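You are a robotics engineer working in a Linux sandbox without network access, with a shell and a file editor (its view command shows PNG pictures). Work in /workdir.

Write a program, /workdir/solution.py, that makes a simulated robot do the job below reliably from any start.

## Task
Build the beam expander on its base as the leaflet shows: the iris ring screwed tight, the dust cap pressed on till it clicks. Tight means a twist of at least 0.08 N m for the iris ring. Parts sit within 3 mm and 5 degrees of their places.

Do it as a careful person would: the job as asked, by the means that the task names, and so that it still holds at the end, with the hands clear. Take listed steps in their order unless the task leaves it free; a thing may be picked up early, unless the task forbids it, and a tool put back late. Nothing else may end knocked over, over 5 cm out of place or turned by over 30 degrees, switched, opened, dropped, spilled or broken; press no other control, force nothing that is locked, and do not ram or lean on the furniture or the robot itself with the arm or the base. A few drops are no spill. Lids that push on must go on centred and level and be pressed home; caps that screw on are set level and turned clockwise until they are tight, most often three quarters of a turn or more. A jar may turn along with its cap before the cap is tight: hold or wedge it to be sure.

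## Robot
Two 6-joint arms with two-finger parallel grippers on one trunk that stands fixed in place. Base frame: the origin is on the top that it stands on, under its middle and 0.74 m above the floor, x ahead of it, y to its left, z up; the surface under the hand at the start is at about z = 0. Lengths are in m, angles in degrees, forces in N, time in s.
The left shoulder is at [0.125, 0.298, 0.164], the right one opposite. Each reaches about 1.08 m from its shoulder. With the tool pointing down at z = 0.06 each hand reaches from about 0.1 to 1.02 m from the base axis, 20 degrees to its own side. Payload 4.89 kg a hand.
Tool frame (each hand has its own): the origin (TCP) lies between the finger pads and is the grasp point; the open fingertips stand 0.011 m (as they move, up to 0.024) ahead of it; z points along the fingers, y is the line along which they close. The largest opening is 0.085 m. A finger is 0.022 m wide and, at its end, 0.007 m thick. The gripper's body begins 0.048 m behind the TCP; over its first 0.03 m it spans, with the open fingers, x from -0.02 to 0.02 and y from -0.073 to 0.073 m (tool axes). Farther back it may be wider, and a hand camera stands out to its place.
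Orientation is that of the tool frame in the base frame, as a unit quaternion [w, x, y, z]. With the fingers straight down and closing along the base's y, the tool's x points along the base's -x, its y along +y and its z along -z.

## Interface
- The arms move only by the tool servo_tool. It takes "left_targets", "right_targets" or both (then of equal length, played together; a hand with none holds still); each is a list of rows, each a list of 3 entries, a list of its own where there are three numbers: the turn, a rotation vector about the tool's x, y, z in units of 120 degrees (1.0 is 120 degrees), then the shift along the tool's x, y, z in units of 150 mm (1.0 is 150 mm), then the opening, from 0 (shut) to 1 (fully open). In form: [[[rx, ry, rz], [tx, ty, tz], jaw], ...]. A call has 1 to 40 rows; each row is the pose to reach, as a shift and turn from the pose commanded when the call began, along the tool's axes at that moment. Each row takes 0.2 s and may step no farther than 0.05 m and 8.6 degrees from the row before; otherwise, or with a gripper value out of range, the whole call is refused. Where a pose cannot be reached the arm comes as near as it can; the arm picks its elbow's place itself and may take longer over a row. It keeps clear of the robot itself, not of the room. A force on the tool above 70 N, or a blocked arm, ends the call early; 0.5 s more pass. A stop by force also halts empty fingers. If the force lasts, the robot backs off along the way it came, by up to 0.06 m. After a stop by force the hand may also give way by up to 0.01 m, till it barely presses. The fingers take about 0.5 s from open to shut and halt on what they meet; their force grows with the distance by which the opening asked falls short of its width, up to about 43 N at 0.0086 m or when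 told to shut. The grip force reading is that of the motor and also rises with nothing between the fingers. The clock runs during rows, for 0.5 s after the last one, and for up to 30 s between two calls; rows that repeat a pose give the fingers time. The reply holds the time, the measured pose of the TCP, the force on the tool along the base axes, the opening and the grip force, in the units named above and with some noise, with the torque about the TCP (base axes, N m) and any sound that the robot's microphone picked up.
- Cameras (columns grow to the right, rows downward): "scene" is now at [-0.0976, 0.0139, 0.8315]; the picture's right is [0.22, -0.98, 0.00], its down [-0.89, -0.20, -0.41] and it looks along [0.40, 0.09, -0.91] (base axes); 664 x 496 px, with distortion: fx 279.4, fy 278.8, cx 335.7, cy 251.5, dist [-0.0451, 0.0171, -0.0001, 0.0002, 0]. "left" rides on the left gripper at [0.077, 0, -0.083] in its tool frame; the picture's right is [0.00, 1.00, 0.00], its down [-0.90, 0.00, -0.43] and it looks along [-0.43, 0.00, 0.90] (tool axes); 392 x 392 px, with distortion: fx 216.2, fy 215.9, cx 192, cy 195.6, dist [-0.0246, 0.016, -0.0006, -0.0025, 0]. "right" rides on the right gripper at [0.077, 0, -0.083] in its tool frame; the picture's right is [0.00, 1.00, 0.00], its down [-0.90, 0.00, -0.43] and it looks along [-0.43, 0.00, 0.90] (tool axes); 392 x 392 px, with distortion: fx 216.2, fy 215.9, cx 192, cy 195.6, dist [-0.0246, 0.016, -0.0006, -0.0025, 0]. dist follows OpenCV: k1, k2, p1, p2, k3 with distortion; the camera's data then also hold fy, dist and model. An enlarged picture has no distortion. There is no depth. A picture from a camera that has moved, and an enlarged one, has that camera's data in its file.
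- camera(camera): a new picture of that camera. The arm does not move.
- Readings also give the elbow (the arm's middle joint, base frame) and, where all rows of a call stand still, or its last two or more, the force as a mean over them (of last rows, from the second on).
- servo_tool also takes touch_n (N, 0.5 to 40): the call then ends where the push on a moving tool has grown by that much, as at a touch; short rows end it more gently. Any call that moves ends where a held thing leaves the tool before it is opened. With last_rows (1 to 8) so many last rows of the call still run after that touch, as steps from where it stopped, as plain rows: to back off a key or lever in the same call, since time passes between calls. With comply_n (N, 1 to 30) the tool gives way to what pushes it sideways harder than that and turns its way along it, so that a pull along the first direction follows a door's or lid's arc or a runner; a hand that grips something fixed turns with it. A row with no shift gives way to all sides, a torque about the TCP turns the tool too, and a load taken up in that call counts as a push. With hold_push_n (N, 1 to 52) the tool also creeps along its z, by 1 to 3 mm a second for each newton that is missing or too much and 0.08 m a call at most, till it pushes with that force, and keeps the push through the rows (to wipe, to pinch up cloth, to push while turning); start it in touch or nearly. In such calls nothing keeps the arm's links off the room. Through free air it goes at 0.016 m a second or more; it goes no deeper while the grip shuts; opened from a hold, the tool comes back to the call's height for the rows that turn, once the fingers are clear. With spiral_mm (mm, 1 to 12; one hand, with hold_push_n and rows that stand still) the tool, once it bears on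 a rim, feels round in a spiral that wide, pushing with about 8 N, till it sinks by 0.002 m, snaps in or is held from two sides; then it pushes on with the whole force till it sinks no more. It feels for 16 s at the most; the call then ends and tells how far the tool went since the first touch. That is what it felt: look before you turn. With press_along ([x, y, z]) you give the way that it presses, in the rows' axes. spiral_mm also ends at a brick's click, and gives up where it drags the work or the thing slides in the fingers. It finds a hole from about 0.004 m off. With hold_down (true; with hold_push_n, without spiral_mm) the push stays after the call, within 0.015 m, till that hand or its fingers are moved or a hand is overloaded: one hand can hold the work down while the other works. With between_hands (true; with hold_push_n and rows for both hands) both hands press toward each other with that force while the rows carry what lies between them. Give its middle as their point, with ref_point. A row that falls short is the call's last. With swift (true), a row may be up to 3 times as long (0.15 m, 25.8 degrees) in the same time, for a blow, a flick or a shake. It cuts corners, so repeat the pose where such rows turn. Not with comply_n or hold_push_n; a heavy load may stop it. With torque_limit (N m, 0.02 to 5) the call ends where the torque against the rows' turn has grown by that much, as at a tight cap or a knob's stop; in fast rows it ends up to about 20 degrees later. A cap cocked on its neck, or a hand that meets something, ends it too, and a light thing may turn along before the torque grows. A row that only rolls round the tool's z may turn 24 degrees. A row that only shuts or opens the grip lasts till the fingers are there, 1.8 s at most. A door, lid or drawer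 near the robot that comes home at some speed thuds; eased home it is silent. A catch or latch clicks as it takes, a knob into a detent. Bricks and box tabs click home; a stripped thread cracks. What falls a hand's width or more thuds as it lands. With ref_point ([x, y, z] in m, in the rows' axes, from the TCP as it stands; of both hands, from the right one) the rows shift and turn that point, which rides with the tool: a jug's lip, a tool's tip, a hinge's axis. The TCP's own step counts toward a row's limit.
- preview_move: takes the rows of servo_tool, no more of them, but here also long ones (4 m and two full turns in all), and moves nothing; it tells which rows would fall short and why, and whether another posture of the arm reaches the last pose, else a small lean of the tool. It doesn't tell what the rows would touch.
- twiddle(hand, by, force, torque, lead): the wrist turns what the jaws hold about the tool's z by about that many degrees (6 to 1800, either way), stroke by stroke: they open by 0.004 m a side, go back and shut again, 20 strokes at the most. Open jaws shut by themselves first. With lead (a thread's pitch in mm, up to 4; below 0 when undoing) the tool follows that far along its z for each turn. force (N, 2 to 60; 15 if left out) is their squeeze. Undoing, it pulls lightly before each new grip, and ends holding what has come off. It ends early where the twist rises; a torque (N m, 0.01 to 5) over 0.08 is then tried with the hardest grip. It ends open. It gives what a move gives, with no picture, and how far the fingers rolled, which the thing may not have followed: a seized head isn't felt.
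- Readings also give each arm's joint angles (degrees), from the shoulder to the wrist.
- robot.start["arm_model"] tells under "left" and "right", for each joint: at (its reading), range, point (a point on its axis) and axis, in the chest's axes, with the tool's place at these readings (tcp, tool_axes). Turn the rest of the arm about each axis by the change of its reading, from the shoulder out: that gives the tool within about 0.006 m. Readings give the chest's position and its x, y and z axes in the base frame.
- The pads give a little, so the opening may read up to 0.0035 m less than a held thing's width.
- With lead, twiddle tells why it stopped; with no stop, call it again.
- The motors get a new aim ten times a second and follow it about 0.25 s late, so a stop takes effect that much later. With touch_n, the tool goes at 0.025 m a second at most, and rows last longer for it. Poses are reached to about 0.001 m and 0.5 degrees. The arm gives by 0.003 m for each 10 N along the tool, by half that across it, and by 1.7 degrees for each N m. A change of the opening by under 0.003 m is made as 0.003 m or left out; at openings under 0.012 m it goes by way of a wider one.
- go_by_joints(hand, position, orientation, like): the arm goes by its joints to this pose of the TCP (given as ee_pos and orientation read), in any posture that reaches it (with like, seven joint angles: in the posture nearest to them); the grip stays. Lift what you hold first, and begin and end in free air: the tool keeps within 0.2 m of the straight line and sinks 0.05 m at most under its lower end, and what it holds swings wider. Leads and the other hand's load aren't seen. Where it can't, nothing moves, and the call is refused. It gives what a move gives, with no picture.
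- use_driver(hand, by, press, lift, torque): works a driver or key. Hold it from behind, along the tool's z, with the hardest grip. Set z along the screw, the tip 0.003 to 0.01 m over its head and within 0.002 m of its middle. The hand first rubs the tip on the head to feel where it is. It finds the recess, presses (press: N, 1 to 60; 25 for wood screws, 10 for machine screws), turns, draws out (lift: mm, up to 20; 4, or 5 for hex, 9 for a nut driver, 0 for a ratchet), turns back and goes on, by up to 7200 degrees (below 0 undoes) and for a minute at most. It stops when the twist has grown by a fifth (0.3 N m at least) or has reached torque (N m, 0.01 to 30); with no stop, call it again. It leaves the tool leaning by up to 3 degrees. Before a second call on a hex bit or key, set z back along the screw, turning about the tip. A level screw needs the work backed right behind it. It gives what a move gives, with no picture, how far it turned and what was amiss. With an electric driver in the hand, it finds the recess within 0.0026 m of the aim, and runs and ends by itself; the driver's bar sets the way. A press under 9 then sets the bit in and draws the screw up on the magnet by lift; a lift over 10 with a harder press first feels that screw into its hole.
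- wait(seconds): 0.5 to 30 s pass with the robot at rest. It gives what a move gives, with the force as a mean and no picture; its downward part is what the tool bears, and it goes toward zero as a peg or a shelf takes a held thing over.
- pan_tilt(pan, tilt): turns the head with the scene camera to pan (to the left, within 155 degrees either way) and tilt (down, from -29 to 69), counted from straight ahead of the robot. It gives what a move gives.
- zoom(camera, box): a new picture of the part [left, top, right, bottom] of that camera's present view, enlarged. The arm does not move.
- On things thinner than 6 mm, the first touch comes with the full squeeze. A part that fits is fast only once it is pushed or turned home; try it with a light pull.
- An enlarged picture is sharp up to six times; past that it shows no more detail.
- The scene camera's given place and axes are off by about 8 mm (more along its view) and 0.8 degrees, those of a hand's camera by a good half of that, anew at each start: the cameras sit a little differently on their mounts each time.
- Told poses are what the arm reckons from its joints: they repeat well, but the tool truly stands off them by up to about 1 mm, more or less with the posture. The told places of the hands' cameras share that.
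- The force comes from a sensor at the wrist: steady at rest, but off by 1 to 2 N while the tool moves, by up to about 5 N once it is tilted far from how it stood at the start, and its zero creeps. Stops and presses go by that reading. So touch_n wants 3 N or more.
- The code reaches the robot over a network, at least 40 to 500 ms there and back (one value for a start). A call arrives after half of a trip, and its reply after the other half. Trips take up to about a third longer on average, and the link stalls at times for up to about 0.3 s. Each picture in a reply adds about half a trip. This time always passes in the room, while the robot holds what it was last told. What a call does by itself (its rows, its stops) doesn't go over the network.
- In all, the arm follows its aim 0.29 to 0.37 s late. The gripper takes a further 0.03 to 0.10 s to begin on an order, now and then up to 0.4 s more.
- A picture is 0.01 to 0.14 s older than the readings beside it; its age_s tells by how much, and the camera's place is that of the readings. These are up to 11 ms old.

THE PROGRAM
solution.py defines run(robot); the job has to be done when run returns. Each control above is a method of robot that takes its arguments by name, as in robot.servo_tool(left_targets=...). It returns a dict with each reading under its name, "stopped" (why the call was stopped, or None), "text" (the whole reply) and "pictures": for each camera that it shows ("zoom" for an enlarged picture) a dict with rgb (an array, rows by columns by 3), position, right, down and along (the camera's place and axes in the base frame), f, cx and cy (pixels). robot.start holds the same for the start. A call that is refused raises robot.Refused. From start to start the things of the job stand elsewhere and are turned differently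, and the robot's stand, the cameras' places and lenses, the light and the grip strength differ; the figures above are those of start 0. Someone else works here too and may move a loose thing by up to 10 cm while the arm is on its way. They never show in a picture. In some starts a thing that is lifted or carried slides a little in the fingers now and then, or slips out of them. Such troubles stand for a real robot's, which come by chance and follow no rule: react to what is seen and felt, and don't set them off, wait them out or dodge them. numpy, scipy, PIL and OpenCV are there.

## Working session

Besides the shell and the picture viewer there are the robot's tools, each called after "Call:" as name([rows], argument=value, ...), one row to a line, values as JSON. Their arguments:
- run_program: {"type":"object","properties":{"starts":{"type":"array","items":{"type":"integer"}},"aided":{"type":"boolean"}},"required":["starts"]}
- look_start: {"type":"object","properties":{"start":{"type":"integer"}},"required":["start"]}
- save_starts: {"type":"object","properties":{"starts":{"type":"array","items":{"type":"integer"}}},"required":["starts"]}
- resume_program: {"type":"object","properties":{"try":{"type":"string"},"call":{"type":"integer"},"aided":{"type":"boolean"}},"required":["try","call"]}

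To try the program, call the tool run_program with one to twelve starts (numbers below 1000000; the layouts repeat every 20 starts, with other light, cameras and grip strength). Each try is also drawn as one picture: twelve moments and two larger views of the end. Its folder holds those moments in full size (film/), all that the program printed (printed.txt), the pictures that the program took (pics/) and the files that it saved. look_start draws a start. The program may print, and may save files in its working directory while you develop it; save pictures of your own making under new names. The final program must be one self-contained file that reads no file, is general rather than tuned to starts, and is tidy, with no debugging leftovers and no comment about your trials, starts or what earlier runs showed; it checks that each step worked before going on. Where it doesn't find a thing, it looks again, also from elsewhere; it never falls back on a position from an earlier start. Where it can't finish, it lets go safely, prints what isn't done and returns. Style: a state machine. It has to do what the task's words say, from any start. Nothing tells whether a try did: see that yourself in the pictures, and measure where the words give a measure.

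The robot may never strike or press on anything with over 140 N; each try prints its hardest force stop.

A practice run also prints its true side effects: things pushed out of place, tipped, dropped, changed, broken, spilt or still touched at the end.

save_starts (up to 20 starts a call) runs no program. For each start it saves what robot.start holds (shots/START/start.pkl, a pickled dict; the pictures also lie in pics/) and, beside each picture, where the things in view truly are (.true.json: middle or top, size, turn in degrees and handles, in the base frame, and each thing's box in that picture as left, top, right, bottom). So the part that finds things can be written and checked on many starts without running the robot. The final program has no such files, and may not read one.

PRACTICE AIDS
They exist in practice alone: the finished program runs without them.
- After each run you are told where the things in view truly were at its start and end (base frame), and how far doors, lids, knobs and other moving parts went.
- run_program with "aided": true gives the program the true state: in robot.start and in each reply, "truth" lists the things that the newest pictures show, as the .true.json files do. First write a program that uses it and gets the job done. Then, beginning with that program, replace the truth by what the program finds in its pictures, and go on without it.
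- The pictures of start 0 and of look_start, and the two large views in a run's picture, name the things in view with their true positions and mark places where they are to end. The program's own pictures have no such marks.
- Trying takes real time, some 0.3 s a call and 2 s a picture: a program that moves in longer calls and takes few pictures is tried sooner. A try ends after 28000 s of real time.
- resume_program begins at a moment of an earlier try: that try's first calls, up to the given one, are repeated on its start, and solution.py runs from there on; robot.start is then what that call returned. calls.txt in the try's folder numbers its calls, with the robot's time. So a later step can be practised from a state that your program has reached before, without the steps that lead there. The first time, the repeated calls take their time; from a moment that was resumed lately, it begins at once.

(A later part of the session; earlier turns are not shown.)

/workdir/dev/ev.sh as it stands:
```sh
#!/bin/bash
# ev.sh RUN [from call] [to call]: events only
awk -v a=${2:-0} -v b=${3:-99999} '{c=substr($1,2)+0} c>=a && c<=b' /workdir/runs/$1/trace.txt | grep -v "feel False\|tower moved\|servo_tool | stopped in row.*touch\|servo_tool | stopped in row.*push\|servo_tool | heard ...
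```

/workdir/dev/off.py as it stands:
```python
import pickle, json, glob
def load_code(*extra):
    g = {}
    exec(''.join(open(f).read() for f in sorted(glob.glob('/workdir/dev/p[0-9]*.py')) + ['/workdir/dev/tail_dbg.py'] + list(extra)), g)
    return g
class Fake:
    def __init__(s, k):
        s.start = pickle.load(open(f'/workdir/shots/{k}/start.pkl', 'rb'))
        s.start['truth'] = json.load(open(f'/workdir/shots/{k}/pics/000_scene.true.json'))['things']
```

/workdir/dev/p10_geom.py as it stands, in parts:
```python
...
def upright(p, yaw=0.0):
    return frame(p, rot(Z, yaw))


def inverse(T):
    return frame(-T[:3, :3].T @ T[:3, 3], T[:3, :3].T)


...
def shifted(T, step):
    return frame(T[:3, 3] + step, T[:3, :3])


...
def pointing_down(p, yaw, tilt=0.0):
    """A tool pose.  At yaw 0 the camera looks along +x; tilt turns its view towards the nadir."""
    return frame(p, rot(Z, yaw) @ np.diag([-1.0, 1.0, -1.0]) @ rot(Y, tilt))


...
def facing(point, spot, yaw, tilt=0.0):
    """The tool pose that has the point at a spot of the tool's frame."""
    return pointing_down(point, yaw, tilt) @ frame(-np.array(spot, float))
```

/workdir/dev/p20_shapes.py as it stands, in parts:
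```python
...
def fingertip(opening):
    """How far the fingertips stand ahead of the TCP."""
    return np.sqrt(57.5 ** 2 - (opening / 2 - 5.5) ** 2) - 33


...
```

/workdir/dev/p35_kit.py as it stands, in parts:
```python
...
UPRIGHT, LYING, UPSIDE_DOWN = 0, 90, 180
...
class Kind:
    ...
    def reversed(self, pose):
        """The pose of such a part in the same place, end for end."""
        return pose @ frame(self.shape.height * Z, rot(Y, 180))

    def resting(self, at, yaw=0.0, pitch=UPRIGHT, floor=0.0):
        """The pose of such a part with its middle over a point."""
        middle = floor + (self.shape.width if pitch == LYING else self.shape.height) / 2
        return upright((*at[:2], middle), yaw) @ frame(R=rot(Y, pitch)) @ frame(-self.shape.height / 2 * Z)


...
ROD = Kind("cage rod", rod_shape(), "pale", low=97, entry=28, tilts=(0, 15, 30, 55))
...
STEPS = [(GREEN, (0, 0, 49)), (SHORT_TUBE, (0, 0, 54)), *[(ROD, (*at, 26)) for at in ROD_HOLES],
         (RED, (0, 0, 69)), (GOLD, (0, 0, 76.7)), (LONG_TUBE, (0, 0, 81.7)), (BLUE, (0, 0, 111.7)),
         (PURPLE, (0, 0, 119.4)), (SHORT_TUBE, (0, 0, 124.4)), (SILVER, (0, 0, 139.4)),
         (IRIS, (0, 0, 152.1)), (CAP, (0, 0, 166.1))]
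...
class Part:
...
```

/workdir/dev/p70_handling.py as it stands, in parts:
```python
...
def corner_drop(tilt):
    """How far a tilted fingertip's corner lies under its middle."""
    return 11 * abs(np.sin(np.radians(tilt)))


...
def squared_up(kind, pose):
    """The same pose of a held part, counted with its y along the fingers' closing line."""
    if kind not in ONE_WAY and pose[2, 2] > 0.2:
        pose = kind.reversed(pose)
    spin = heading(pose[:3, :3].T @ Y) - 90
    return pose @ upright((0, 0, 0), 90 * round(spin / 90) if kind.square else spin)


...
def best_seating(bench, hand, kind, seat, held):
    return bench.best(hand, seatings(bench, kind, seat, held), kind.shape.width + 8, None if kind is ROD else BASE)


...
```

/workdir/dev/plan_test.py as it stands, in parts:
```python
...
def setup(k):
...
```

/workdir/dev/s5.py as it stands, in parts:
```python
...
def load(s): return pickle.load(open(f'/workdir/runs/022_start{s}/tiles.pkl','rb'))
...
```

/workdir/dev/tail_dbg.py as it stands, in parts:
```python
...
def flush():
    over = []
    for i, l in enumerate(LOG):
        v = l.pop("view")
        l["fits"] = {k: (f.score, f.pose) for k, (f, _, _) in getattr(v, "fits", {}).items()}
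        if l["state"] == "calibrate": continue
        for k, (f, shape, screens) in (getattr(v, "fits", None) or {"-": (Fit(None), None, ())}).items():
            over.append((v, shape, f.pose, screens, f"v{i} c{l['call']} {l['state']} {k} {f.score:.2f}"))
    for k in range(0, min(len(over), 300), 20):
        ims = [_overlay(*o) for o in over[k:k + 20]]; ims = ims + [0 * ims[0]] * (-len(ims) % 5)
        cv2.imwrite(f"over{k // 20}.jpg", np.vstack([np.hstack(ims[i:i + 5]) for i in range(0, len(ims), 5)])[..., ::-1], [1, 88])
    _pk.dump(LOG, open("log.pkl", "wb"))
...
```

```bash
cd /workdir/dev; ./ev.sh 036_start42 60 99999 "xxxx" | grep -v "truth\|seated True\|loose.. missing \[\]" | grep -v "PUT_DOWN\|SEARCH\|INSPECT" | cut -c1-150 | sed -n '1,175p'
```

```text
[63] move right [361.2 7.18 7. ] pitch 0 yaw 45 tilt 0 0 seat cpu 1.0
[73] INJECT carry part at [ 448.29 -132.23 64.42]
[73] TROUBLE Dropped('the green lens cell was let fall') at [ 448.3 -132.1 94.3]
[92] move right [456.22 -81.95 7. ] pitch 0 yaw 60 tilt 0 0 seat cpu 1.0
[102] move right [475.64 -10.46 7. ] pitch 0 yaw 15 tilt 0 0 seat cpu 1.0
[112] load moved [ 0.13 0.01 -0.44] [ 0.38 -0.06 0. ] mid in tool [-0.37 -0.03 23.1 ]
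[116] feel True to goal [-0.27 0.25 3.85] F [ 0. -0.5 1.3]
[120] move right [ 257.77 -174.93 7.5 ] pitch 0 yaw 30 tilt 0 0 seat cpu 1.8
[129] INJECT pick part at [ 255.96 -176.67 44.75]
[129] TROUBLE Dropped('the short lens tube was let fall') at [ 256. -176.5 73.5]
[148] move left [ 257.83 -175.63 7.5 ] pitch 0 yaw -60 tilt 0 0 seat cpu 1.8
[160] load moved [ 0.41 -0.05 0.27] [0.06 0.28 0. ] mid in tool [-0.54 -0.05 20.72]
[164] feel True to goal [ 0.24 -0.51 4.08] F [0. 0.1 0.7]
[168] move left [429.54 122.97 66.5 ] pitch 0 yaw -50 tilt 0 0 seat cpu 3.7
[178] INJECT carry part at [ 422.22 -143.72 90.12]
[178] TROUBLE Dropped('the cage rod was let fall') at [ 422.6 -144.2 212.5]
[197] move left [415.38 153.88 66.5 ] pitch 0 yaw -50 tilt 0 0 seat cpu 2.7
[209] load moved [-0. -0.03 -0.07] [-0. -0. -0.] mid in tool [ 0.35 -0.03 60.16]
[215] foot moved [ 0.4 0. -0. ]
[218] feel True to goal [ 0.19 -0.47 4.39] F [-0.3 0.4 0.7]
[222] move left [401.17 184.77 66.5 ] pitch 0 yaw -50 tilt 0 0 seat cpu 1.9
[232] INJECT carry part at [399.25 72.9 172.22]
[232] TROUBLE Dropped('the cage rod was let fall') at [399.2 73.5 293.8]
[251] loose.. missing ['cage rod'] strays [('cage', 636, 468, 403), ('cage', 452, 549, 2147), ('cage', 489, -64, 1957), ('cage', 446, 66, 971), ('cage
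[255] seated False {'ROD': 0.06}
[257] loose.. missing ['cage rod'] strays [('cage', 444, 67, 1021)]
[257] RESCUE 3 cage rod right
[271] rescued right [442.99 68.87 26.65] yaw -250 tilt 0 w 5.7
[275] feel True to goal [0.04 0.03 2.6 ] F [ 0.2 -0.5 0.4]
[277] move right [399.86 187.16 66.5 ] pitch 0 yaw 55 tilt 0 0 seat cpu 1.2
[285] loose.. missing ['cage rod'] strays [('cage', 345, 123, 393)]
[285] RESCUE 3 cage rod right
[287] move right [385.88 218.19 66.5 ] pitch 0 yaw 10 tilt 0 0 seat cpu 1.3
[297] load moved [-0.01 -0.07 -0.41] [ 0. -0. 0.] mid in tool [ 0.49 -0.07 59.14]
[303] foot moved [-0. 0. 0.]
[307] feel True to goal [0.9 0.43 4.15] F [ 0.6 -1. 1.3]
[311] move right [360. 45. 3.] pitch 90 yaw -80 tilt -35 55 seat cpu 0.3
[320] INJECT pick part at [368.96 -4.65 47.59]
[320] TROUBLE Dropped('the cage rod was let fall') at [354.6 75.8 72.3]
[339] move right [356.74 72.56 3. ] pitch 90 yaw -260 tilt -35 55 seat cpu 0.3
[352] load moved [-0.02 0.34 -1.57] [0. 0. 0.] mid in tool [-2.67 0.34 31.06]
[358] foot moved [-1.24 -0.25 -1.8 ]
[361] feel True to goal [-0.01 0.48 33.49] F [ 0.3 -0.4 0.4]
[362] load moved [ 0.01 -0.02 -0.06] [-0. -0. -0.] mid in tool [-3.34 0.19 30.19]
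[364] load moved [ 0.02 -0.02 0.02] [ 0. -0. -0.] mid in tool [-3.34 0.18 30.16]
[366] feel True to goal [ 0.22 0.09 33.2 ] F [ 0.3 -0.9 0.7]
[367] load moved [ 0.04 0.42 -0.33] [ 0. 0. -0.] mid in tool [-3.64 0.6 30.31]
[369] load moved [ 0.03 -0.01 0.05] [-0. -0. -0.] mid in tool [-3.62 0.59 30.26]
[371] feel True to goal [-0.25 -0.2 31.93] F [ 0.1 -0.2 0.7]
[372] load moved [0.02 0.01 0.14] [-0. 0. -0.] mid in tool [-3.52 0.59 30.16]
[374] load moved [ 0.02 -0.01 0.02] [ 0. 0. -0.] mid in tool [-3.51 0.58 30.12]
[376] feel True to goal [ 0.54 -0.11 34.08] F [ 0.1 -0.9 0.1]
[377] load moved [0.02 0.11 0.12] [0. 0. 0.] mid in tool [-3.42 0.69 30.05]
[379] load moved [ 0.01 -0.02 0.03] [-0. 0. 0.] mid in tool [-3.4 0.67 30.02]
[381] feel True to goal [-0.78 0.11 33.21] F [-0.4 -1.3 0.6]
[382] load moved [ 0.01 -0.03 -0.07] [ 0. -0. 0.] mid in tool [-3.47 0.64 30.05]
[384] load moved [ 0.01 -0.01 0.01] [0. 0. 0.] mid in tool [-3.47 0.63 30.03]
[386] feel True to goal [ 0.45 0.05 33.01] F [ 0.2 -0.9 0.1]
[387] load moved [ 0.02 0.07 -0.01] [ 0. -0. 0.] mid in tool [-3.49 0.7 30.01]
[389] load moved [ 0.02 -0.02 0.03] [ 0. -0. 0.] mid in tool [-3.48 0.68 29.98]
[391] feel True to goal [-0.2 -0.62 30.7 ] F [ 0.1 -0.9 0.3]
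[392] load moved [-0.01 -0.04 0.37] [-0. -0. -0.] mid in tool [-3.17 0.64 29.79]
[394] load moved [-0.02 -0.02 0.16] [-0. -0. -0.] mid in tool [-3.02 0.62 29.72]
[396] feel True to goal [-0.73 0.29 35.74] F [ 1.3 -1.2 0.8]
[397] load moved [ 0.05 -0.2 -0.74] [ 0. -0. 0.] mid in tool [-3.66 0.42 30.09]
[399] load moved [ 0.04 -0.01 0.06] [ 0. 0. -0.] mid in tool [-3.64 0.41 30.02]
[400] TROUBLE Trouble('the cage rod does not go in') at [ 442.3 -182.2 140.6]
[404] load moved [ 0.02 -0.04 0.04] [-0. 0. -0.] mid in tool [-3.62 0.36 29.99]
[410] foot moved [-0.17 -0.04 -0.25]
[413] feel True to goal [ 0.65 0.26 32.73] F [0.7 0.5 1.5]
[414] load moved [ 0.02 0.06 -0.01] [ 0. -0. 0.] mid in tool [-3.73 0.4 29.85]
[416] load moved [ 0.02 -0.02 0.03] [0. 0. 0.] mid in tool [-3.72 0.39 29.82]
[418] feel True to goal [ 0.03 -0.51 32.74] F [1.4 0. 1.5]
[419] load moved [ 0.02 0.16 -0.01] [ 0. -0. -0.] mid in tool [-3.74 0.54 29.81]
[421] load moved [ 0.01 -0.1 0.18] [-0. -0. -0.] mid in tool [-3.59 0.45 29.7 ]
[423] feel True to goal [-0.42 -0.16 31.69] F [1.2 0.1 0.6]
[424] load moved [-0.04 -0.35 0.8 ] [0. 0. 0.] mid in tool [-2.91 0.09 29.29]
[426] load moved [-0.04 -0.01 -0.04] [-0. 0. 0.] mid in tool [-2.92 0.08 29.34]
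[428] feel True to goal [ 0.41 0.51 34.71] F [ 1.2 -0.1 0.9]
[429] load moved [-0.04 0.29 -0. ] [-0. -0. -0.] mid in tool [-2.91 0.37 29.37]
[431] load moved [-0.04 -0.01 -0.05] [0. 0. 0.] mid in tool [-2.93 0.36 29.43]
[433] feel True to goal [ 0.17 0.21 33.27] F [0.8 0. 0.6]
[434] load moved [-0.02 0.42 -0.15] [0. 0. 0.] mid in tool [-3.05 0.79 29.53]
[436] load moved [-0.02 -0.02 -0.03] [-0. -0. 0.] mid in tool [-3.06 0.77 29.56]
[438] feel True to goal [-0.35 0.21 32.78] F [0.9 0.3 0.4]
[439] load moved [-0.05 -0.25 0.51] [ 0. 0. -0.] mid in tool [-2.62 0.52 29.32]
[441] load moved [-0.05 -0.02 -0.06] [-0. 0. -0.] mid in tool [-2.64 0.5 29.39]
[443] feel True to goal [ 0.06 -0.27 30.72] F [1.1 0.3 0.6]
[444] load moved [-0.04 0.09 -0.07] [-0. -0. -0.] mid in tool [-2.68 0.59 29.46]
[446] load moved [-0.04 -0.02 -0.05] [ 0. 0. -0.] mid in tool [-2.7 0.57 29.52]
[448] feel True to goal [-0.21 -0.26 34.87] F [1.2 0.5 0.8]
[449] load moved [-0.01 0.19 -0.39] [-0. -0. -0.] mid in tool [-3.02 0.75 29.75]
[451] load moved [-0.01 -0.02 -0.03] [ 0. -0. 0.] mid in tool [-3.04 0.73 29.78]
[452] TROUBLE Trouble('the cage rod does not go in') at [ 430.1 -187.4 140.7]
[454] PUT_BACK 4 cage rod right
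[458] feel True to goal [0.89 0.15 4.74] F [0.7 0.4 0.7]
[477] move right [357.28 72.35 3. ] pitch 90 yaw -260 tilt -35 55 seat cpu 0.3
[488] TROUBLE Dropped('the cage rod slipped out of the fingers') at [395.9 -71.3 255.5]
[507] move right [325.42 -79.28 3. ] pitch 90 yaw 17 tilt -35 55 seat cpu 0.3
[519] load moved [ 0.01 -0.11 0.14] [-0. -0. 0.] mid in tool [-1.43 -0.11 30.8 ]
[525] foot moved [0.97 0.22 1.38]
[529] feel True to goal [ 0.06 -0.41 3.28] F [-1.2 -3.9 -1.4]
[533] move right [500.52 -70.33 3. ] pitch 90 yaw -238 tilt 55 55 RELAY cpu 0.1
[544] load moved [ 0.1 2.58 -3.22] [-0. -2.55 0.21] mid in tool [-5.97 2.81 29.31]
[546] feel True to goal [-0.11 -0.01 4.73] F [0.5 0.4 0.5]
[548] move right [ 450. -300. 3.] pitch 90 yaw -260 tilt -35 55 seat cpu 0.1
[560] INJECT carry part at [ 440.55 -187.28 173.76]
[560] TROUBLE Dropped('the cage rod was let fall') at [ 435.1 -210.4 254.5]
[579] move right [ 461.38 -343.78 3. ] pitch 90 yaw 63 tilt -35 55 seat cpu 0.2
[591] load moved [-0.01 -0.55 -0.13] [ 0. -0. -0.] mid in tool [-1.44 -0.55 30.51]
[597] foot moved [2.8 0.55 3.85]
[600] feel True to goal [ 0.71 -0.13 31.73] F [-0.5 -1.2 -0.7]
[601] load moved [-0.01 -0.58 -0.03] [-0. -0. -0.] mid in tool [-0.06 -0.85 32.47]
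[603] load moved [-0.01 0.01 -0.02] [0. 0. 0.] mid in tool [-0.07 -0.84 32.49]
[605] feel True to goal [ 0.06 -0.05 31.41] F [-0.3 -1.4 -0.7]
[606] load moved [-0. -0.23 -0.1 ] [-0. -0. 0.] mid in tool [-0.15 -1.06 32.56]
[608] load moved [-0. 0.01 0. ] [-0. 0. -0.] mid in tool [-0.15 -1.05 32.56]
[610] feel True to goal [-0.4 0.41 30.52] F [-0.5 -2. -0.6]
[611] load moved [-0. -0.14 0.02] [ 0. -0. 0.] mid in tool [-0.14 -1.18 32.55]
[613] load moved [-0. 0.02 -0.01] [-0. -0. 0.] mid in tool [-0.14 -1.17 32.56]
[615] feel True to goal [-0.53 -0.42 32.92] F [-0.6 -1.8 -0.5]
[616] load moved [-0. -0.11 -0.07] [ 0. -0. 0.] mid in tool [-0.19 -1.28 32.6 ]
[618] load moved [ 0. 0.02 -0.01] [-0. -0. 0.] mid in tool [-0.2 -1.26 32.6 ]
[620] feel True to goal [ 0.7 -0.37 31.47] F [-0.6 -1.5 -0.6]
[621] load moved [-0.01 -0.11 0.12] [ 0. 0. -0.] mid in tool [-0.09 -1.38 32.54]
[623] load moved [-0.01 0.02 -0.03] [-0. 0. -0.] mid in tool [-0.11 -1.36 32.56]
[625] feel True to goal [ 0.06 0.23 31.47] F [-0.6 -1.8 -0.5]
[626] load moved [-0.01 -0.14 -0.08] [-0. 0. -0.] mid in tool [-0.16 -1.5 32.62]
[628] load moved [-0.01 0.03 -0.04] [-0. -0. 0.] mid in tool [-0.18 -1.48 32.65]
[630] feel True to goal [ 0.44 0.05 29.55] F [-0.5 -2. -0.3]
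[631] load moved [-0. -0.24 -0.11] [-0. -0. 0.] mid in tool [-0.27 -1.72 32.71]
[633] load moved [-0. 0.02 0. ] [-0. 0. -0.] mid in tool [-0.26 -1.7 32.71]
[635] feel True to goal [-0.06 -0.07 33.54] F [-0.8 -1.7 -0.4]
[636] load moved [ 0.01 -0.14 -0.21] [ 0. 0. -0.] mid in tool [-0.44 -1.84 32.83]
[638] load moved [0.01 0.01 0.04] [-0. 0. -0.] mid in tool [-0.42 -1.83 32.79]
[639] TROUBLE Trouble('the cage rod does not go in') at [ 428.7 -105.3 141.5]
[643] load moved [-0. 0.07 -0.01] [0. 0. 0.] mid in tool [-0.42 -1.76 32.8 ]
[649] foot moved [2.08 0.3 2.67]
[655] load moved [-0.07 0.77 1.23] [ 0. 0. -0.] mid in tool [ 1.62 -0.84 33.42]
[659] load moved [-0.02 -0.4 2.9 ] [ 0. -0. -0.] mid in tool [ 3.9 -1.25 31.63]
[663] load moved [-0.02 0.02 -0.17] [-0. 0. 0.] mid in tool [ 3.78 -1.22 31.75]
[667] load moved [-0.02 0.03 0. ] [-0. 0. -0.] mid in tool [ 3.79 -1.19 31.76]
[671] load moved [-0.02 0.06 -0.06] [-0. 0. -0.] mid in tool [ 3.76 -1.13 31.81]
[675] load moved [-0.02 0.02 0.06] [-0. 0. -0.] mid in tool [ 3.83 -1.11 31.78]
[679] TROUBLE Unseen('the cage rod is not seen in the fingers') at [ 441.7 -109. 137.5]
[681] PUT_BACK 5 cage rod right
[684] feel True to goal [0.35 0.4 4.96] F [0.7 1. 1.7]
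[703] move right [ 461.57 -342.99 3. ] pitch 90 yaw 64 tilt 0 0 RELAY cpu 0.1
[715] load moved [ 0. -0.3 0.15] [-0. 0.17 -0.78] mid in tool [-0.2 0.55 21.98]
[717] feel True to goal [-0.21 0.26 5.32] F [ 0.3 -0.9 -0.2]
[719] move right [435. -0. 3.] pitch 90 yaw 19 tilt 0 0 RELAY cpu 0.2
[730] load moved [ 0.12 0.47 -2.13] [ 0.01 -1.01 -0.92] mid in tool [ 0.04 -0.54 23.56]
[732] feel True to goal [-0.03 -0.2 4.04] F [-0.2 -0.4 0.2]
[734] move right [360. 45. 3.] pitch 90 yaw -41 tilt 0 0 RELAY cpu 0.2
[745] load moved [ 0.01 -0.34 1.03] [-0. -0.07 -0.97] mid in tool [ 0.18 0.72 21.45]
[747] feel True to goal [0.86 0.06 5.86] F [-0.3 -0.6 1.1]
[749] move right [435. -15. 3.] pitch 90 yaw -261 tilt 0 0 RELAY cpu 0.2
[760] load moved [ 0.11 0.54 -1.88] [-0.01 0.78 -1.04] mid in tool [ 0.32 -0.6 24.54]
[762] feel True to goal [-0.48 0.07 2.36] F [-0.8 -1. 1.1]
[764] move right [ 285. -150. 3.] pitch 90 yaw -41 tilt 0 0 RELAY cpu 0.2
[775] load moved [-0.03 -0.33 -0.33] [ 0. 0.02 -0.87] mid in tool [-0.09 0.62 22.81]
[777] feel True to goal [0.37 0.34 5.39] F [ 0. -0.2 0.5]
[779] move right [420. 0. 3.] pitch 90 yaw -241 tilt 0 0 RELAY cpu 0.2
[790] load moved [ 0.13 0.26 -0.89] [-0.01 1.41 -0.82] mid in tool [ 0.13 -0.63 24.91]
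[792] feel True to goal [0.03 0.59 2.99] F [-0.9 -0.1 0.2]
[794] move right [435. 0. 3.] pitch 90 yaw -41 tilt 0 0 RELAY cpu 0.2
[805] load moved [ 0.1 -1.85 1.17] [ 0.01 -2.33 -0.57] mid in tool [ 0.02 -1.22 23.94]
[807] feel True to goal [-0.47 -0.41 3.48] F [-0.3 -1.4 1.8]
[809] move right [450. 300. 3.] pitch 90 yaw -261 tilt -20 -20 RELAY cpu 0.2
[819] load moved [ 0.04 -0.56 -0.3 ] [-0. 0.09 -0.34] mid in tool [ 0.92 -0.19 25.85]
[821] feel True to goal [ 0.1 -0.13 4.81] F [0.6 0.4 1.3]
[823] move right [435. -15. 3.] pitch 90 yaw 0 tilt 0 0 RELAY cpu 0.2
[833] load moved [ 0.12 -0.05 0.11] [-0. -0.22 0.06] mid in tool [-0.46 -0.12 22.57]
[835] feel True to goal [0.48 0.58 5.03] F [-0.9 -0.4 0.6]
[837] move left [450. 300. 3.] pitch 90 yaw -40 tilt 0 0 RELAY cpu 0.2
```

```bash
cd /workdir/dev; cat > k2.py <<'EOF'
from plan_test import *
for k in range(20):
    b=setup(k); b.built=[Part(kd,upright(s)) for kd,s in STEPS[:2]]
    for kd,_ in STEPS[:2]:
        c=[p for p in b.loose if p.kind is kd]
        if c: b.loose.remove(c[0])
    out=[]
    for j in range(2,6):
        rods=[p for p in b.loose if p.kind is ROD]; b.loose.remove(rods[0]); seat=STEPS[j][1]; row=[]
        for tilt,up in ((0,0),(0,25),(-8,0),(-15,0),(-35,0)):
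            part=Part(ROD,ROD.resting((300,0),0,LYING))
            G=facing((up,0,0.8+corner_drop(tilt)),fingertip(6)*Z,0,tilt); G=shifted(G,(300,0,0))
            held=squared_up(ROD,inverse(G)@part.pose)
            if (pointing_down((0,0,0),0,tilt+90)@held)[2,2]<0: held=ROD.reversed(held)
            rs=[best_seating(b,h,ROD,seat,held) for h in b.hands]; r=max(rs,key=lambda e:e[0])
            row.append('%3.0f'%max(r[0],-99) + ('@%3.0f'%r[1][0][2,3] if r[1] and k==0 else ''))
        out.append(' '.join(row)); b.built.append(Part(ROD,upright(seat)))
    print('%2d'%k,' | '.join(out))
EOF
python3 k2.py
```

```text
 0   8@ 88 -99  10@ 92  11@ 95  14@103 |  12@ 88 -99  14@ 92  16@ 95  16@103 |   8@ 88 -99  11@ 92  13@ 95  15@103 |  10@ 88 -99  14@ 92  16@ 95  15@103
 1   8 -99  11  14  16 |   8 -99   8  13  13 |  11 -99  13  14  16 |  11 -99  14  16  16
 2  12 -99  14  15  15 |  11 -99  12  15  15 |  11 -99  12  14  15 |   5 -99   6  10  13
 3  12 -99  14  14  15 |  12 -99  14  16  16 |   9 -99  13  16  16 |   8 -99  13  15  15
 4  12 -99  14  16  16 |  12 -99  14  15  16 |  10 -99  14  15  15 |  11 -99  14  16  15
 5  11 -99  14  16  16 |  12 -99  14  15  15 |  12 -99  14  15  15 |  12 -99  14  16  15
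 6  11 -99  12  15  15 |   5 -99   8   9  12 |   7 -99  11  13  16 |  11 -99  12  15  15
 7  12 -99  14  15  16 |   9 -99  11  13  16 |   9 -99  11  13  13 |   1 -99  11  14  15
 8  11 -99  14  16  16 |  11 -99  13  14  16 |  11 -99  12  14  15 |  12 -99  14  15  15
 9  12 -99  14  16  16 |   6 -99   8  10  16 |   8 -99   9  11  15 |   9 -99  10  10  11
10  12 -99  13  16  16 |  12 -99  14  16  16 |  11 -99  12  14  15 |   9 -99  12  16  15
11   8 -99  10  12  14 |  12 -99  14  16  16 |   8 -99  14  16  16 |   9 -99  11  13  15
12  11 -99  13  14  16 |   8 -99   8   9  15 |  11 -99  11  13  14 |  12 -99  14  14  16
13  12 -99  14  16  16 |   9 -99  11  14  16 |  10 -99  12  14  16 |   3 -99  11  13  14
14  12 -99  14  15  16 |  11 -99  13  14  16 |  11 -99  13  14  16 |  11 -99  12  14  15
15  12 -99  14  16  16 |  11 -99  13  14  16 |   3 -99   9  11  15 |   5 -99   6  10  10
16   9 -99  11  13  16 |   7 -99  11  14  16 |   8 -99   8   9  13 |  11 -99  14  16  16
17  10 -99  13  15  15 |   5 -99   9  11  15 |   7 -99   8   8  11 |  10 -99  12  14  15
18   8 -99   8   9  14 |   9 -99  12  14  15 |  11 -99  12  14  15 |  12 -99  13  15  16
19   9 -99  13  16  16 |   9 -99  10  10  15 |  12 -99  14  15  15 |  12 -99  14  16  15
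```

```bash
cd /workdir/dev; cat > v.py <<'EOF'
"""v.py RUN out a-b ... : montage of logged views by call range"""
import sys,pickle,numpy as np,cv2
L=pickle.load(open(f'/workdir/runs/{sys.argv[1]}/log.pkl','rb')); ims=[]
for r in sys.argv[3:]:
    a,b=(map(int,r.split('-')) if '-' in r else (int(r),int(r)))
    for i,l in enumerate(L):
        if a<=l['call']<=b:
            im=(255*(l['rgb']/255.)**.7).astype(np.uint8); im=cv2.resize(im,(392,392))
            cv2.putText(im,f"v{i} c{l['call']} {l['state']} "+' '.join(f'{k[:6]} {s:.2f}' for k,(s,_) in l['fits'].items()),(3,14),0,.45,(255,255,0),1,cv2.LINE_AA); ims.append(im)
n=min(len(ims),4); ims+=[0*ims[0]]*(-len(ims)%n)
cv2.imwrite(f'/workdir/pics/{sys.argv[2]}.jpg',np.vstack([np.hstack(ims[i:i+n]) for i in range(0,len(ims),n)])[...,::-1],[1,88])
EOF
python3 v.py 036_start42 a1 345-365 591-597
```

```text
(no output)
```

View /workdir/pics/a1.jpg

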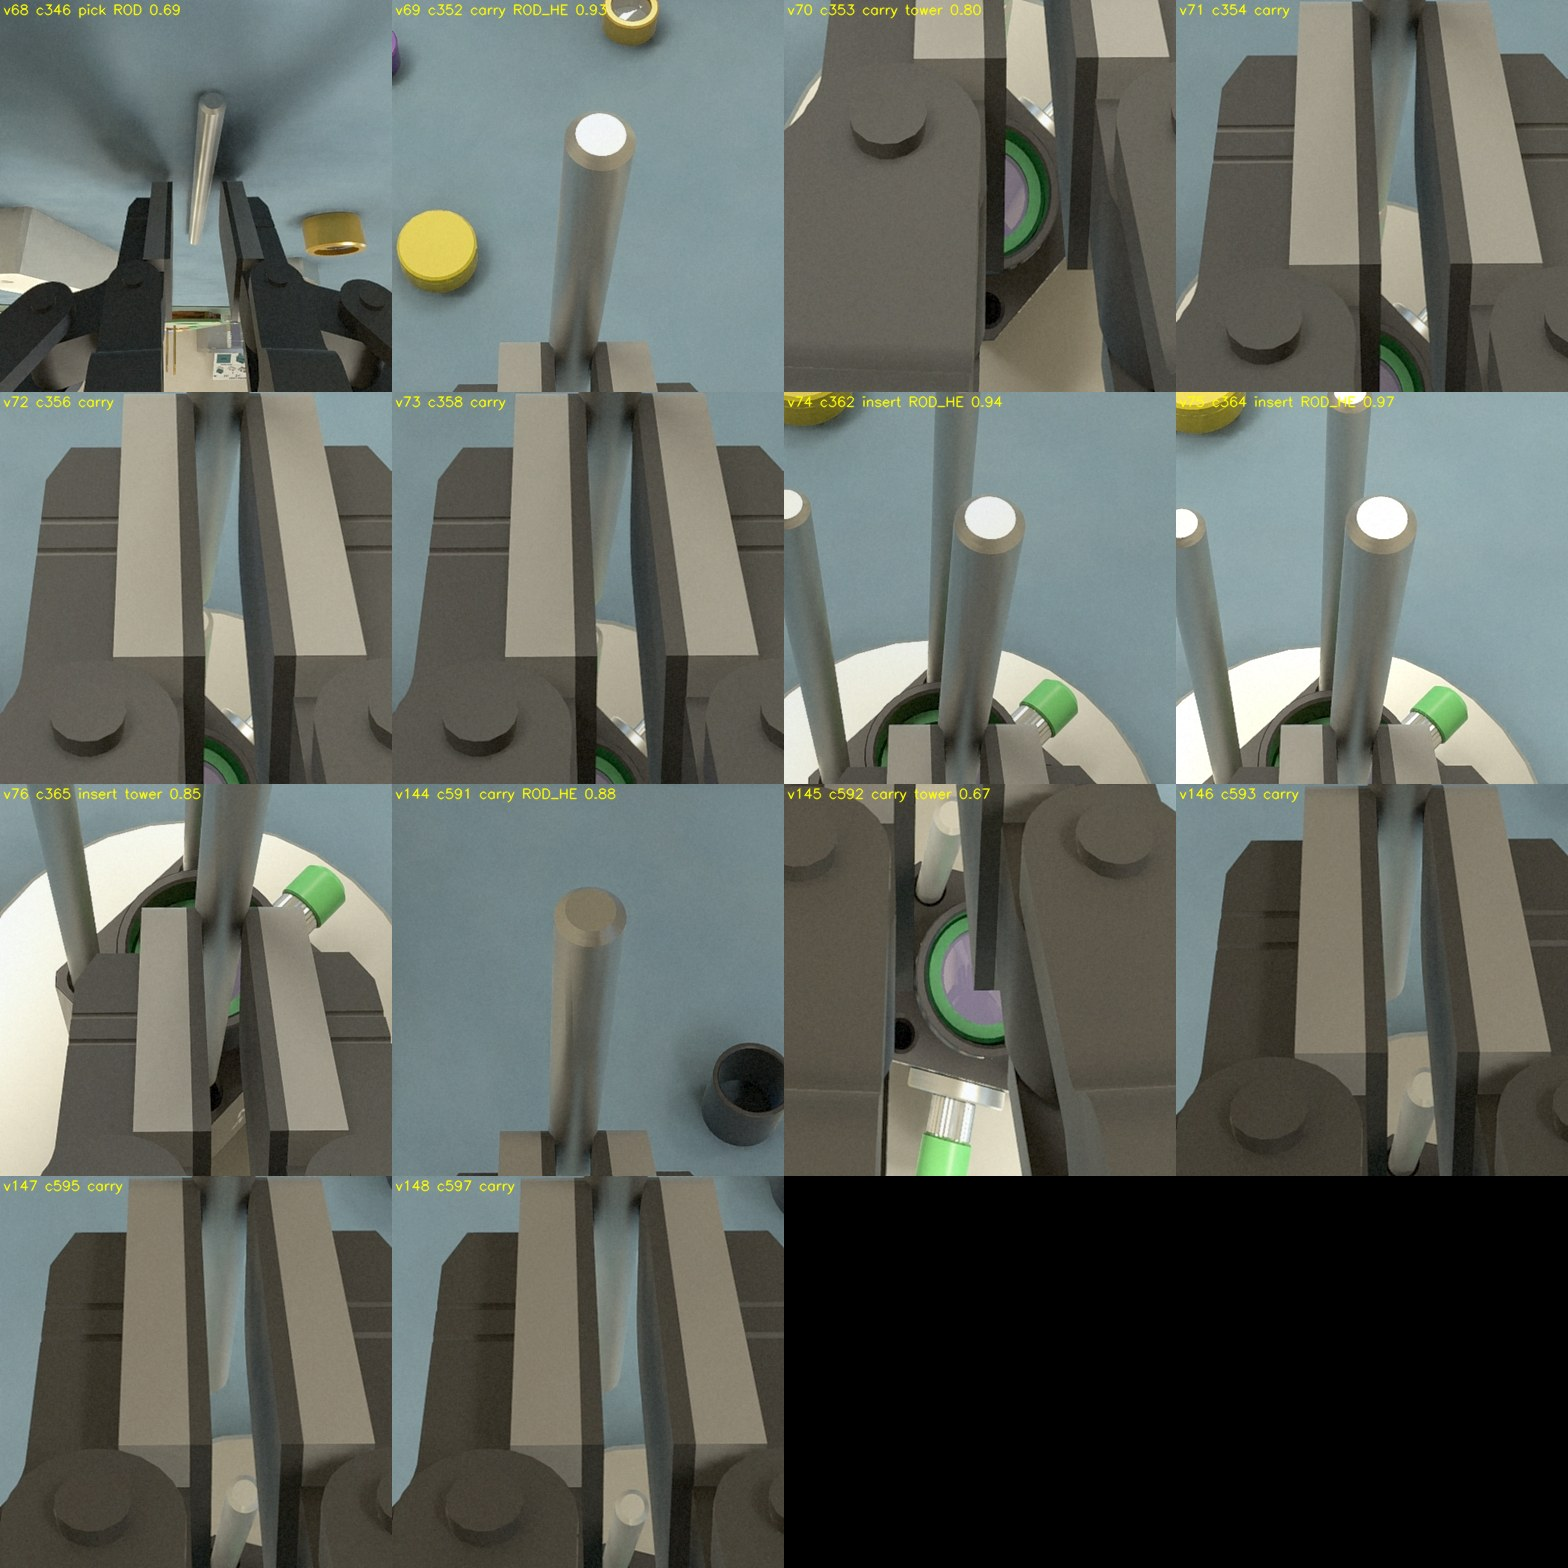

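```bash
cd /workdir/dev; ./ev.sh 036_start41 60 | grep -v "seated True\|loose.. missing \[\]\|foot moved\|was let fall" | grep -v "PUT_DOWN\|SEARCH\|INSPECT" | cut -c1-170; echo; ./ev.sh 036_start40 60 | grep -v "seated True\|loose.. missing \[\]\|foot moved\|was let fall" | grep -v "PUT_DOWN\|SEARCH\|INSPECT" | cut -c1-170 | head -70
```

```text
[66] move right [ 118.5 -108.4 7. ] pitch 0 yaw 60 tilt 0 0 seat cpu 0.9
[84] move right [386.64 100.96 7.5 ] pitch 0 yaw 45 tilt 0 0 seat cpu 1.9
[102] move right [342.62 190.78 66.5 ] pitch 0 yaw 66 tilt 0 0 seat cpu 3.4
[112] INJECT carry part at [204.99 82.33 91.12]
[134] truth [[356, 291, 67, 0], [351, 257, 67, 0], [345, 224, 67, 0], [125, 68, 14, 101]]
[134] loose.. missing ['cage rod'] strays [('cage', 641, 523, 385), ('cage', 95, 63, 936)]
[138] seated False {'ROD': 0.03}
[140] loose.. missing ['cage rod'] strays [('cage', 100, 62, 1132)]
[140] RESCUE 2 cage rod left
[154] TROUBLE Trouble('the fingers did not get the cage rod') at [93.2 62.3 31.8]
[176] truth [[356, 291, 67, 0], [351, 257, 67, 0], [345, 224, 67, 0], [119, 86, 3, 90]]
[176] move right [348.19 224.33 66.5 ] pitch 0 yaw 66 tilt 0 0 seat cpu 2.9
[201] move right [353.76 257.87 66.5 ] pitch 0 yaw 66 tilt 0 0 seat cpu 1.8
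[211] INJECT carry part at [240.54 124.81 173.5 ]
[233] truth [[356, 291, 67, 0], [254, 123, 10, 83], [191, 60, 89, 0], [119, 86, 3, 90]]
[233] move left [359.29 291.39 66.5 ] pitch 0 yaw 6 tilt 0 0 seat cpu 1.1
[259] move left [119.38 87.13 3. ] pitch 90 yaw -154 tilt 0 0 RELAY cpu 0.2
[273] move left [ 390. -285. 3.] pitch 90 yaw -60 tilt -35 55 seat cpu 0.3
[284] INJECT carry part at [150.78 51.43 174.22]
[306] truth [[163, 48, 89, 0], [254, 123, 10, 83], [191, 60, 89, 0], [67, 29, 3, 90]]
[306] loose.. missing ['cage rod'] strays [('cage', 641, 523, 386), ('cage', 258, 130, 1470), ('cage', 69, 67, 605)]
[310] seated False {'ROD': 0.11}
[312] loose.. missing ['cage rod'] strays [('cage', 72, 63, 827)]
[312] RESCUE 4 cage rod right
[326] TROUBLE Trouble('the fingers did not get the cage rod') at [72.5 82.8 31.9]
[348] truth [[163, 48, 89, 0], [254, 123, 10, 83], [191, 60, 89, 0], [59, 30, 3, 90]]
[348] loose.. missing ['cage rod'] strays [('cage', 641, 523, 386), ('cage', 258, 130, 1469), ('cage', 62, 66, 625)]
[352] seated False {'ROD': 0.02}
[354] loose.. missing ['cage rod'] strays [('cage', 68, 66, 624)]
[354] RESCUE 4 cage rod left
[367] rescued left [65.47 61.2 27.93] yaw -100 tilt -20 w 5.5
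[373] move left [390. 90. 3.] pitch 90 yaw -20 tilt -35 55 seat cpu 0.3
[397] move left [268.69 144.04 3. ] pitch 90 yaw -117 tilt -35 55 seat cpu 0.1
[406] servo_tool | stopped in row 5 (left hand): the held thing left the tool; the commanded pose is now the measured one
[407] INJECT carry part at [229.23 77.35 145.8 ]
[429] truth [[163, 48, 89, 0], [253, 123, 10, 83], [191, 60, 89, 0], [176, 21, 89, 180]]
[429] move left [267.34 144.56 3. ] pitch 90 yaw -115 tilt -35 55 seat cpu 0.1
[462] TROUBLE Unseen('the base is not where it was') at [225. 31.8 146.8]
[507] TROUBLE Trouble('the cage rod does not go in') at [213.6 10.5 145.9]
[509] PUT_BACK 5 cage rod left
[534] truth [[163, 48, 89, 0], [253, 123, 10, 83], [191, 60, 89, 0], [176, 21, 89, 180]]
[534] move left [267.05 144.58 3. ] pitch 90 yaw -114 tilt -35 55 seat cpu 0.1
[544] servo_tool | stopped in row 6 (left hand): the held thing left the tool; the commanded pose is now the measured one
[544] TROUBLE Dropped('the cage rod slipped out of the fingers') at [269.3 158.1 71.8]
[566] truth [[163, 48, 89, 0], [261, 125, 3, 90], [191, 60, 89, 0], [176, 21, 89, 180]]
[566] move left [261.42 121. 3. ] pitch 90 yaw -109 tilt -35 55 seat cpu 0.2
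[593] move left [245.89 219.43 6.35] pitch 0 yaw -25 tilt 43 43 seat cpu 0.1
[603] INJECT carry part at [150.86 112.57 162.52]
[625] truth [[149, 110, 6, 0]]
[625] move right [149.28 110.84 6.35] pitch 0 yaw -245 tilt 35 35 RELAY cpu 0.2
[642] move right [ 390. -285. 6.35] pitch 0 yaw -60 tilt 43 43 seat cpu 0.2
[661] move left [ 142.25 -248.46 7. ] pitch 0 yaw -75 tilt 0 0 seat cpu 0.6
[678] LET_IN 7 gold waveplate cell left
[683] move left [ 238.57 -402.13 15. ] pitch 0 yaw 45 tilt 0 0 seat cpu 0.4
[701] move left [332.83 -3.95 6.35] pitch 0 yaw -19 tilt 0 0 seat cpu 0.2
[711] INJECT carry part at [312.76 -2.32 162.29]
[733] truth [[333, -1, 6, 0]]
[733] move left [333.64 -2.83 6.35] pitch 0 yaw -20 tilt 0 0 seat cpu 0.2
[753] move left [ 313.31 -171.21 7. ] pitch 0 yaw -60 tilt 0 0 seat cpu 0.8
[771] move left [339.17 -83.63 7.5 ] pitch 0 yaw -45 tilt 0 0 seat cpu 0.9
[781] INJECT carry part at [244.32 -22.57 160.44]
[803] truth [[183, 40, 61, 0], [316, -68, 8, 0]]
[803] move left [316.45 -70.08 7.5 ] pitch 0 yaw -45 tilt 0 0 seat cpu 0.8
[823] move right [171.43 238.22 9.85] pitch 0 yaw 78 tilt 0 0 seat cpu 0.1
[837] INJECT carry part at [225.83 67.75 162.04]
[859] truth [[225, 88, 19, 31]]
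[859] loose.. missing ['silver end plate'] strays [('silver', 228, 95, 1973)]
[863] seated False {'tower': 0.46, 'SILVER': 0.24}
[865] loose.. missing ['silver end plate'] strays [('silver', 229, 93, 2510)]
[865] RESCUE 12 silver end plate right
[867] TROUBLE Trouble('there is no way to take the fallen silver end plate') at [280.6 182.3 223.3]
[889] truth [[225, 88, 19, 31]]
[889] loose.. missing ['silver end plate'] strays [('silver', 228, 95, 1955)]
[893] TROUBLE Unseen('the base is not where it was') at [179. 50.1 215. ]
[915] truth [[225, 88, 19, 31]]
[915] loose.. missing ['silver end plate'] strays [('silver', 228, 95, 1954)]
[919] seated False {'tower': 0.47, 'SILVER': 0.23}
[921] loose.. missing ['silver end plate'] strays [('silver', 224, 95, 2912)]
[921] RESCUE 12 silver end plate left
[923] TROUBLE Trouble('there is no way to take the fallen silver end plate') at [314.2 44.3 223.1]
[945] truth [[225, 88, 19, 31]]
[945] loose.. missing ['silver end plate'] strays [('silver', 228, 95, 1969)]
[949] seated False {'tower': 0.47, 'SILVER': 0.2}
[951] loose.. missing ['silver end plate'] strays [('silver', 227, 96, 2494)]
[951] RESCUE 12 silver end plate right
[953] TROUBLE IndexError('list index out of range') at [227.1 198.2 221.8]

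[66] move left [ 245.47 -227. 7. ] pitch 0 yaw -60 tilt 0 0 seat cpu 0.9
[79] INJECT pick part at [ 246.74 -227.71 43.59]
[101] truth [[247, -228, 7, 0]]
[101] move left [ 245.93 -226.74 7. ] pitch 0 yaw -60 tilt 0 0 seat cpu 1.1
[126] move left [163.06 -66.18 7.5 ] pitch 0 yaw -60 tilt 0 0 seat cpu 2.4
[136] INJECT carry part at [170.63 -13.52 74.04]
[158] truth [[247, 201, 8, 0], [163, -65, 8, 0]]
[158] move right [162.74 -64.6 7.5 ] pitch 0 yaw 60 tilt 0 0 seat cpu 2.6
[178] move right [329.66 231.41 66.5 ] pitch 0 yaw 57 tilt 0 0 seat cpu 4.4
[188] INJECT carry part at [285.55 192.73 90.88]
[210] truth [[384, 317, 67, 0], [365, 288, 67, 0], [347, 260, 67, 0], [328, 231, 67, 0]]
[210] move right [329.56 231.39 66.5 ] pitch 0 yaw 57 tilt 0 0 seat cpu 4.9
[235] move right [348.08 259.9 66.5 ] pitch 0 yaw 57 tilt 0 0 seat cpu 3.5
[245] INJECT carry part at [313.13 214.75 172.45]
[267] truth [[384, 317, 67, 0], [365, 288, 67, 0], [347, 260, 67, 0], [142, 51, 89, 0]]
[267] move left [385.19 316.89 66.5 ] pitch 0 yaw 42 tilt 0 0 seat cpu 3.5
[294] move left [366.65 288.39 66.5 ] pitch 0 yaw 42 tilt 0 0 seat cpu 2.4
[306] INJECT carry part at [250.28 153.55 173.07]
[328] truth [[172, 55, 89, 0], [271, 118, 3, 90], [347, 260, 67, 0], [142, 51, 89, 0]]
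[328] move left [348.14 259.8 66.5 ] pitch 0 yaw -3 tilt 0 0 seat cpu 1.5
[354] move left [272.63 119.12 3. ] pitch 90 yaw -114 tilt -35 55 seat cpu 0.3
[364] INJECT pick part at [296.18 175.69 47.7 ]
[386] truth [[172, 55, 89, 0], [270, 118, 3, 90], [168, 85, 89, 0], [142, 51, 89, 0]]
[386] move left [271.76 119.54 3. ] pitch 90 yaw -114 tilt -35 55 seat cpu 0.2
[396] TROUBLE Trouble('there is no way to take the cage rod') at [361.4 68.3 222.8]
[418] truth [[172, 55, 89, 0], [224, 74, 3, 90], [168, 85, 89, 0], [142, 51, 89, 0]]
[418] loose.. missing ['cage rod'] strays [('cage', 446, -45, 1917), ('cage', 240, 118, 374), ('cage', 202, 28, 343)]
[422] seated False {'ROD': 0.03}
[424] move left [232.22 92.78 3. ] pitch 90 yaw -114 tilt -35 55 seat cpu 0.2
[479] TROUBLE Trouble('the cage rod does not go in') at [111. 90.6 144.4]
[524] TROUBLE Trouble('the cage rod does not go in') at [110.3 91. 145.6]
[526] PUT_BACK 5 cage rod left
[551] truth [[172, 55, 89, 0], [226, 74, 3, 90], [168, 85, 89, 0], [142, 51, 89, 0]]
[551] loose.. missing ['cage rod'] strays [('cage', 446, -45, 1916), ('cage', 241, 117, 405), ('cage', 205, 30, 444)]
[555] seated False {'ROD': 0.08}
[557] move left [225.99 73.98 3. ] pitch 90 yaw 68 tilt 55 55 RELAY cpu 0.1
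[571] move right [180. -60. 3.] pitch 90 yaw -160 tilt -35 55 seat cpu 0.3
[600] move right [333.08 109.04 6.35] pitch 0 yaw -84 tilt 43 43 seat cpu 0.3
[621] move right [ 238.4 -123.7 7. ] pitch 0 yaw 30 tilt 0 0 seat cpu 1.2
[631] INJECT carry part at [167.55 56.57 180.91]
[653] truth [[200, -3, 7, 0]]
[653] move left [199.65 -2.27 7. ] pitch 0 yaw -60 tilt 35 35 RELAY cpu 1.2
[669] move left [210. -90. 7.] pitch 0 yaw -60 tilt 0 0 seat cpu 1.2
[682] LET_IN 7 gold waveplate cell left
[687] move right [265.9 273.4 15. ] pitch 0 yaw 60 tilt 0 0 seat cpu 0.8
[709] move right [ 414.36 -227.96 6.35] pitch 0 yaw 46 tilt 0 0 seat cpu 0.2
[720] INJECT carry part at [149.51 116.34 162.3 ]
[742] truth [[172, 84, 110, 49]]
[742] loose.. missing ['blue cage plate'] strays []
[746] TROUBLE Unseen('the base is not where it was') at [149. 75.9 205.9]
[768] truth [[172, 84, 110, 49]]
[768] loose.. missing ['blue cage plate'] strays []
[772] seated False {'tower': 0.52, 'BLUE': 0.13}
[774] loose.. missing ['blue cage plate'] strays [('blue', 192, 67, 836)]
[774] RESCUE 9 blue cage plate right
[778] seated False {'tower': 0.49, 'BLUE': 0.15}
[782] loose.. missing ['blue cage plate'] strays [('blue', 197, 58, 1354)]
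[782] RESCUE 9 blue cage plate right
[786] seated False {'tower': 0.45, 'BLUE': 0.12}
[790] loose.. missing ['blue cage plate'] strays [('blue', 204, 62, 1596)]
[790] RESCUE 9 blue cage plate right
[806] TROUBLE Trouble('the fingers did not get the blue cage plate') at [120.7 125.8 40.3]
[828] truth [[172, 84, 110, 49]]
[828] loose.. missing ['blue cage plate'] strays []
[832] TROUBLE Unseen('the base is not where it was') at [153.9 77.7 205.8]
[854] truth [[172, 84, 110, 49]]
[854] loose.. missing ['blue cage plate'] strays []
[858] TROUBLE Unseen('the base is not where it was') at [146. 71.5 206.2]
[880] truth [[172, 84, 110, 49]]
[880] loose.. missing ['blue cage plate'] strays []
```

```bash
cd /workdir/dev; python3 v.py 036_start41 a2 139-143 311-315 353-357 864-868; awk '{c=substr($1,2)+0} (c>=140 && c<=155) || (c>=312 && c<=327)' ../runs/036_start41/trace.txt | cut -c1-200 | grep -v loose
```

```text
[140 t293] RESCUE 2 cage rod left
[144 t309]     feel False to goal [-0.05 -0.11  0.45] F [-0.8 -0.7  0. ]
[154 t324]   TROUBLE Trouble('the fingers did not get the cage rod') at [93.2 62.3 31.8]
[154 t324] RECOVER 2 cage rod left
[312 t634] RESCUE 4 cage rod right
[316 t648]     feel False to goal [-0.   -0.41  0.25] F [ 1.9  1.  -0.1]
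[326 t662]   TROUBLE Trouble('the fingers did not get the cage rod') at [72.5 82.8 31.9]
[326 t662] RECOVER 4 cage rod right
```

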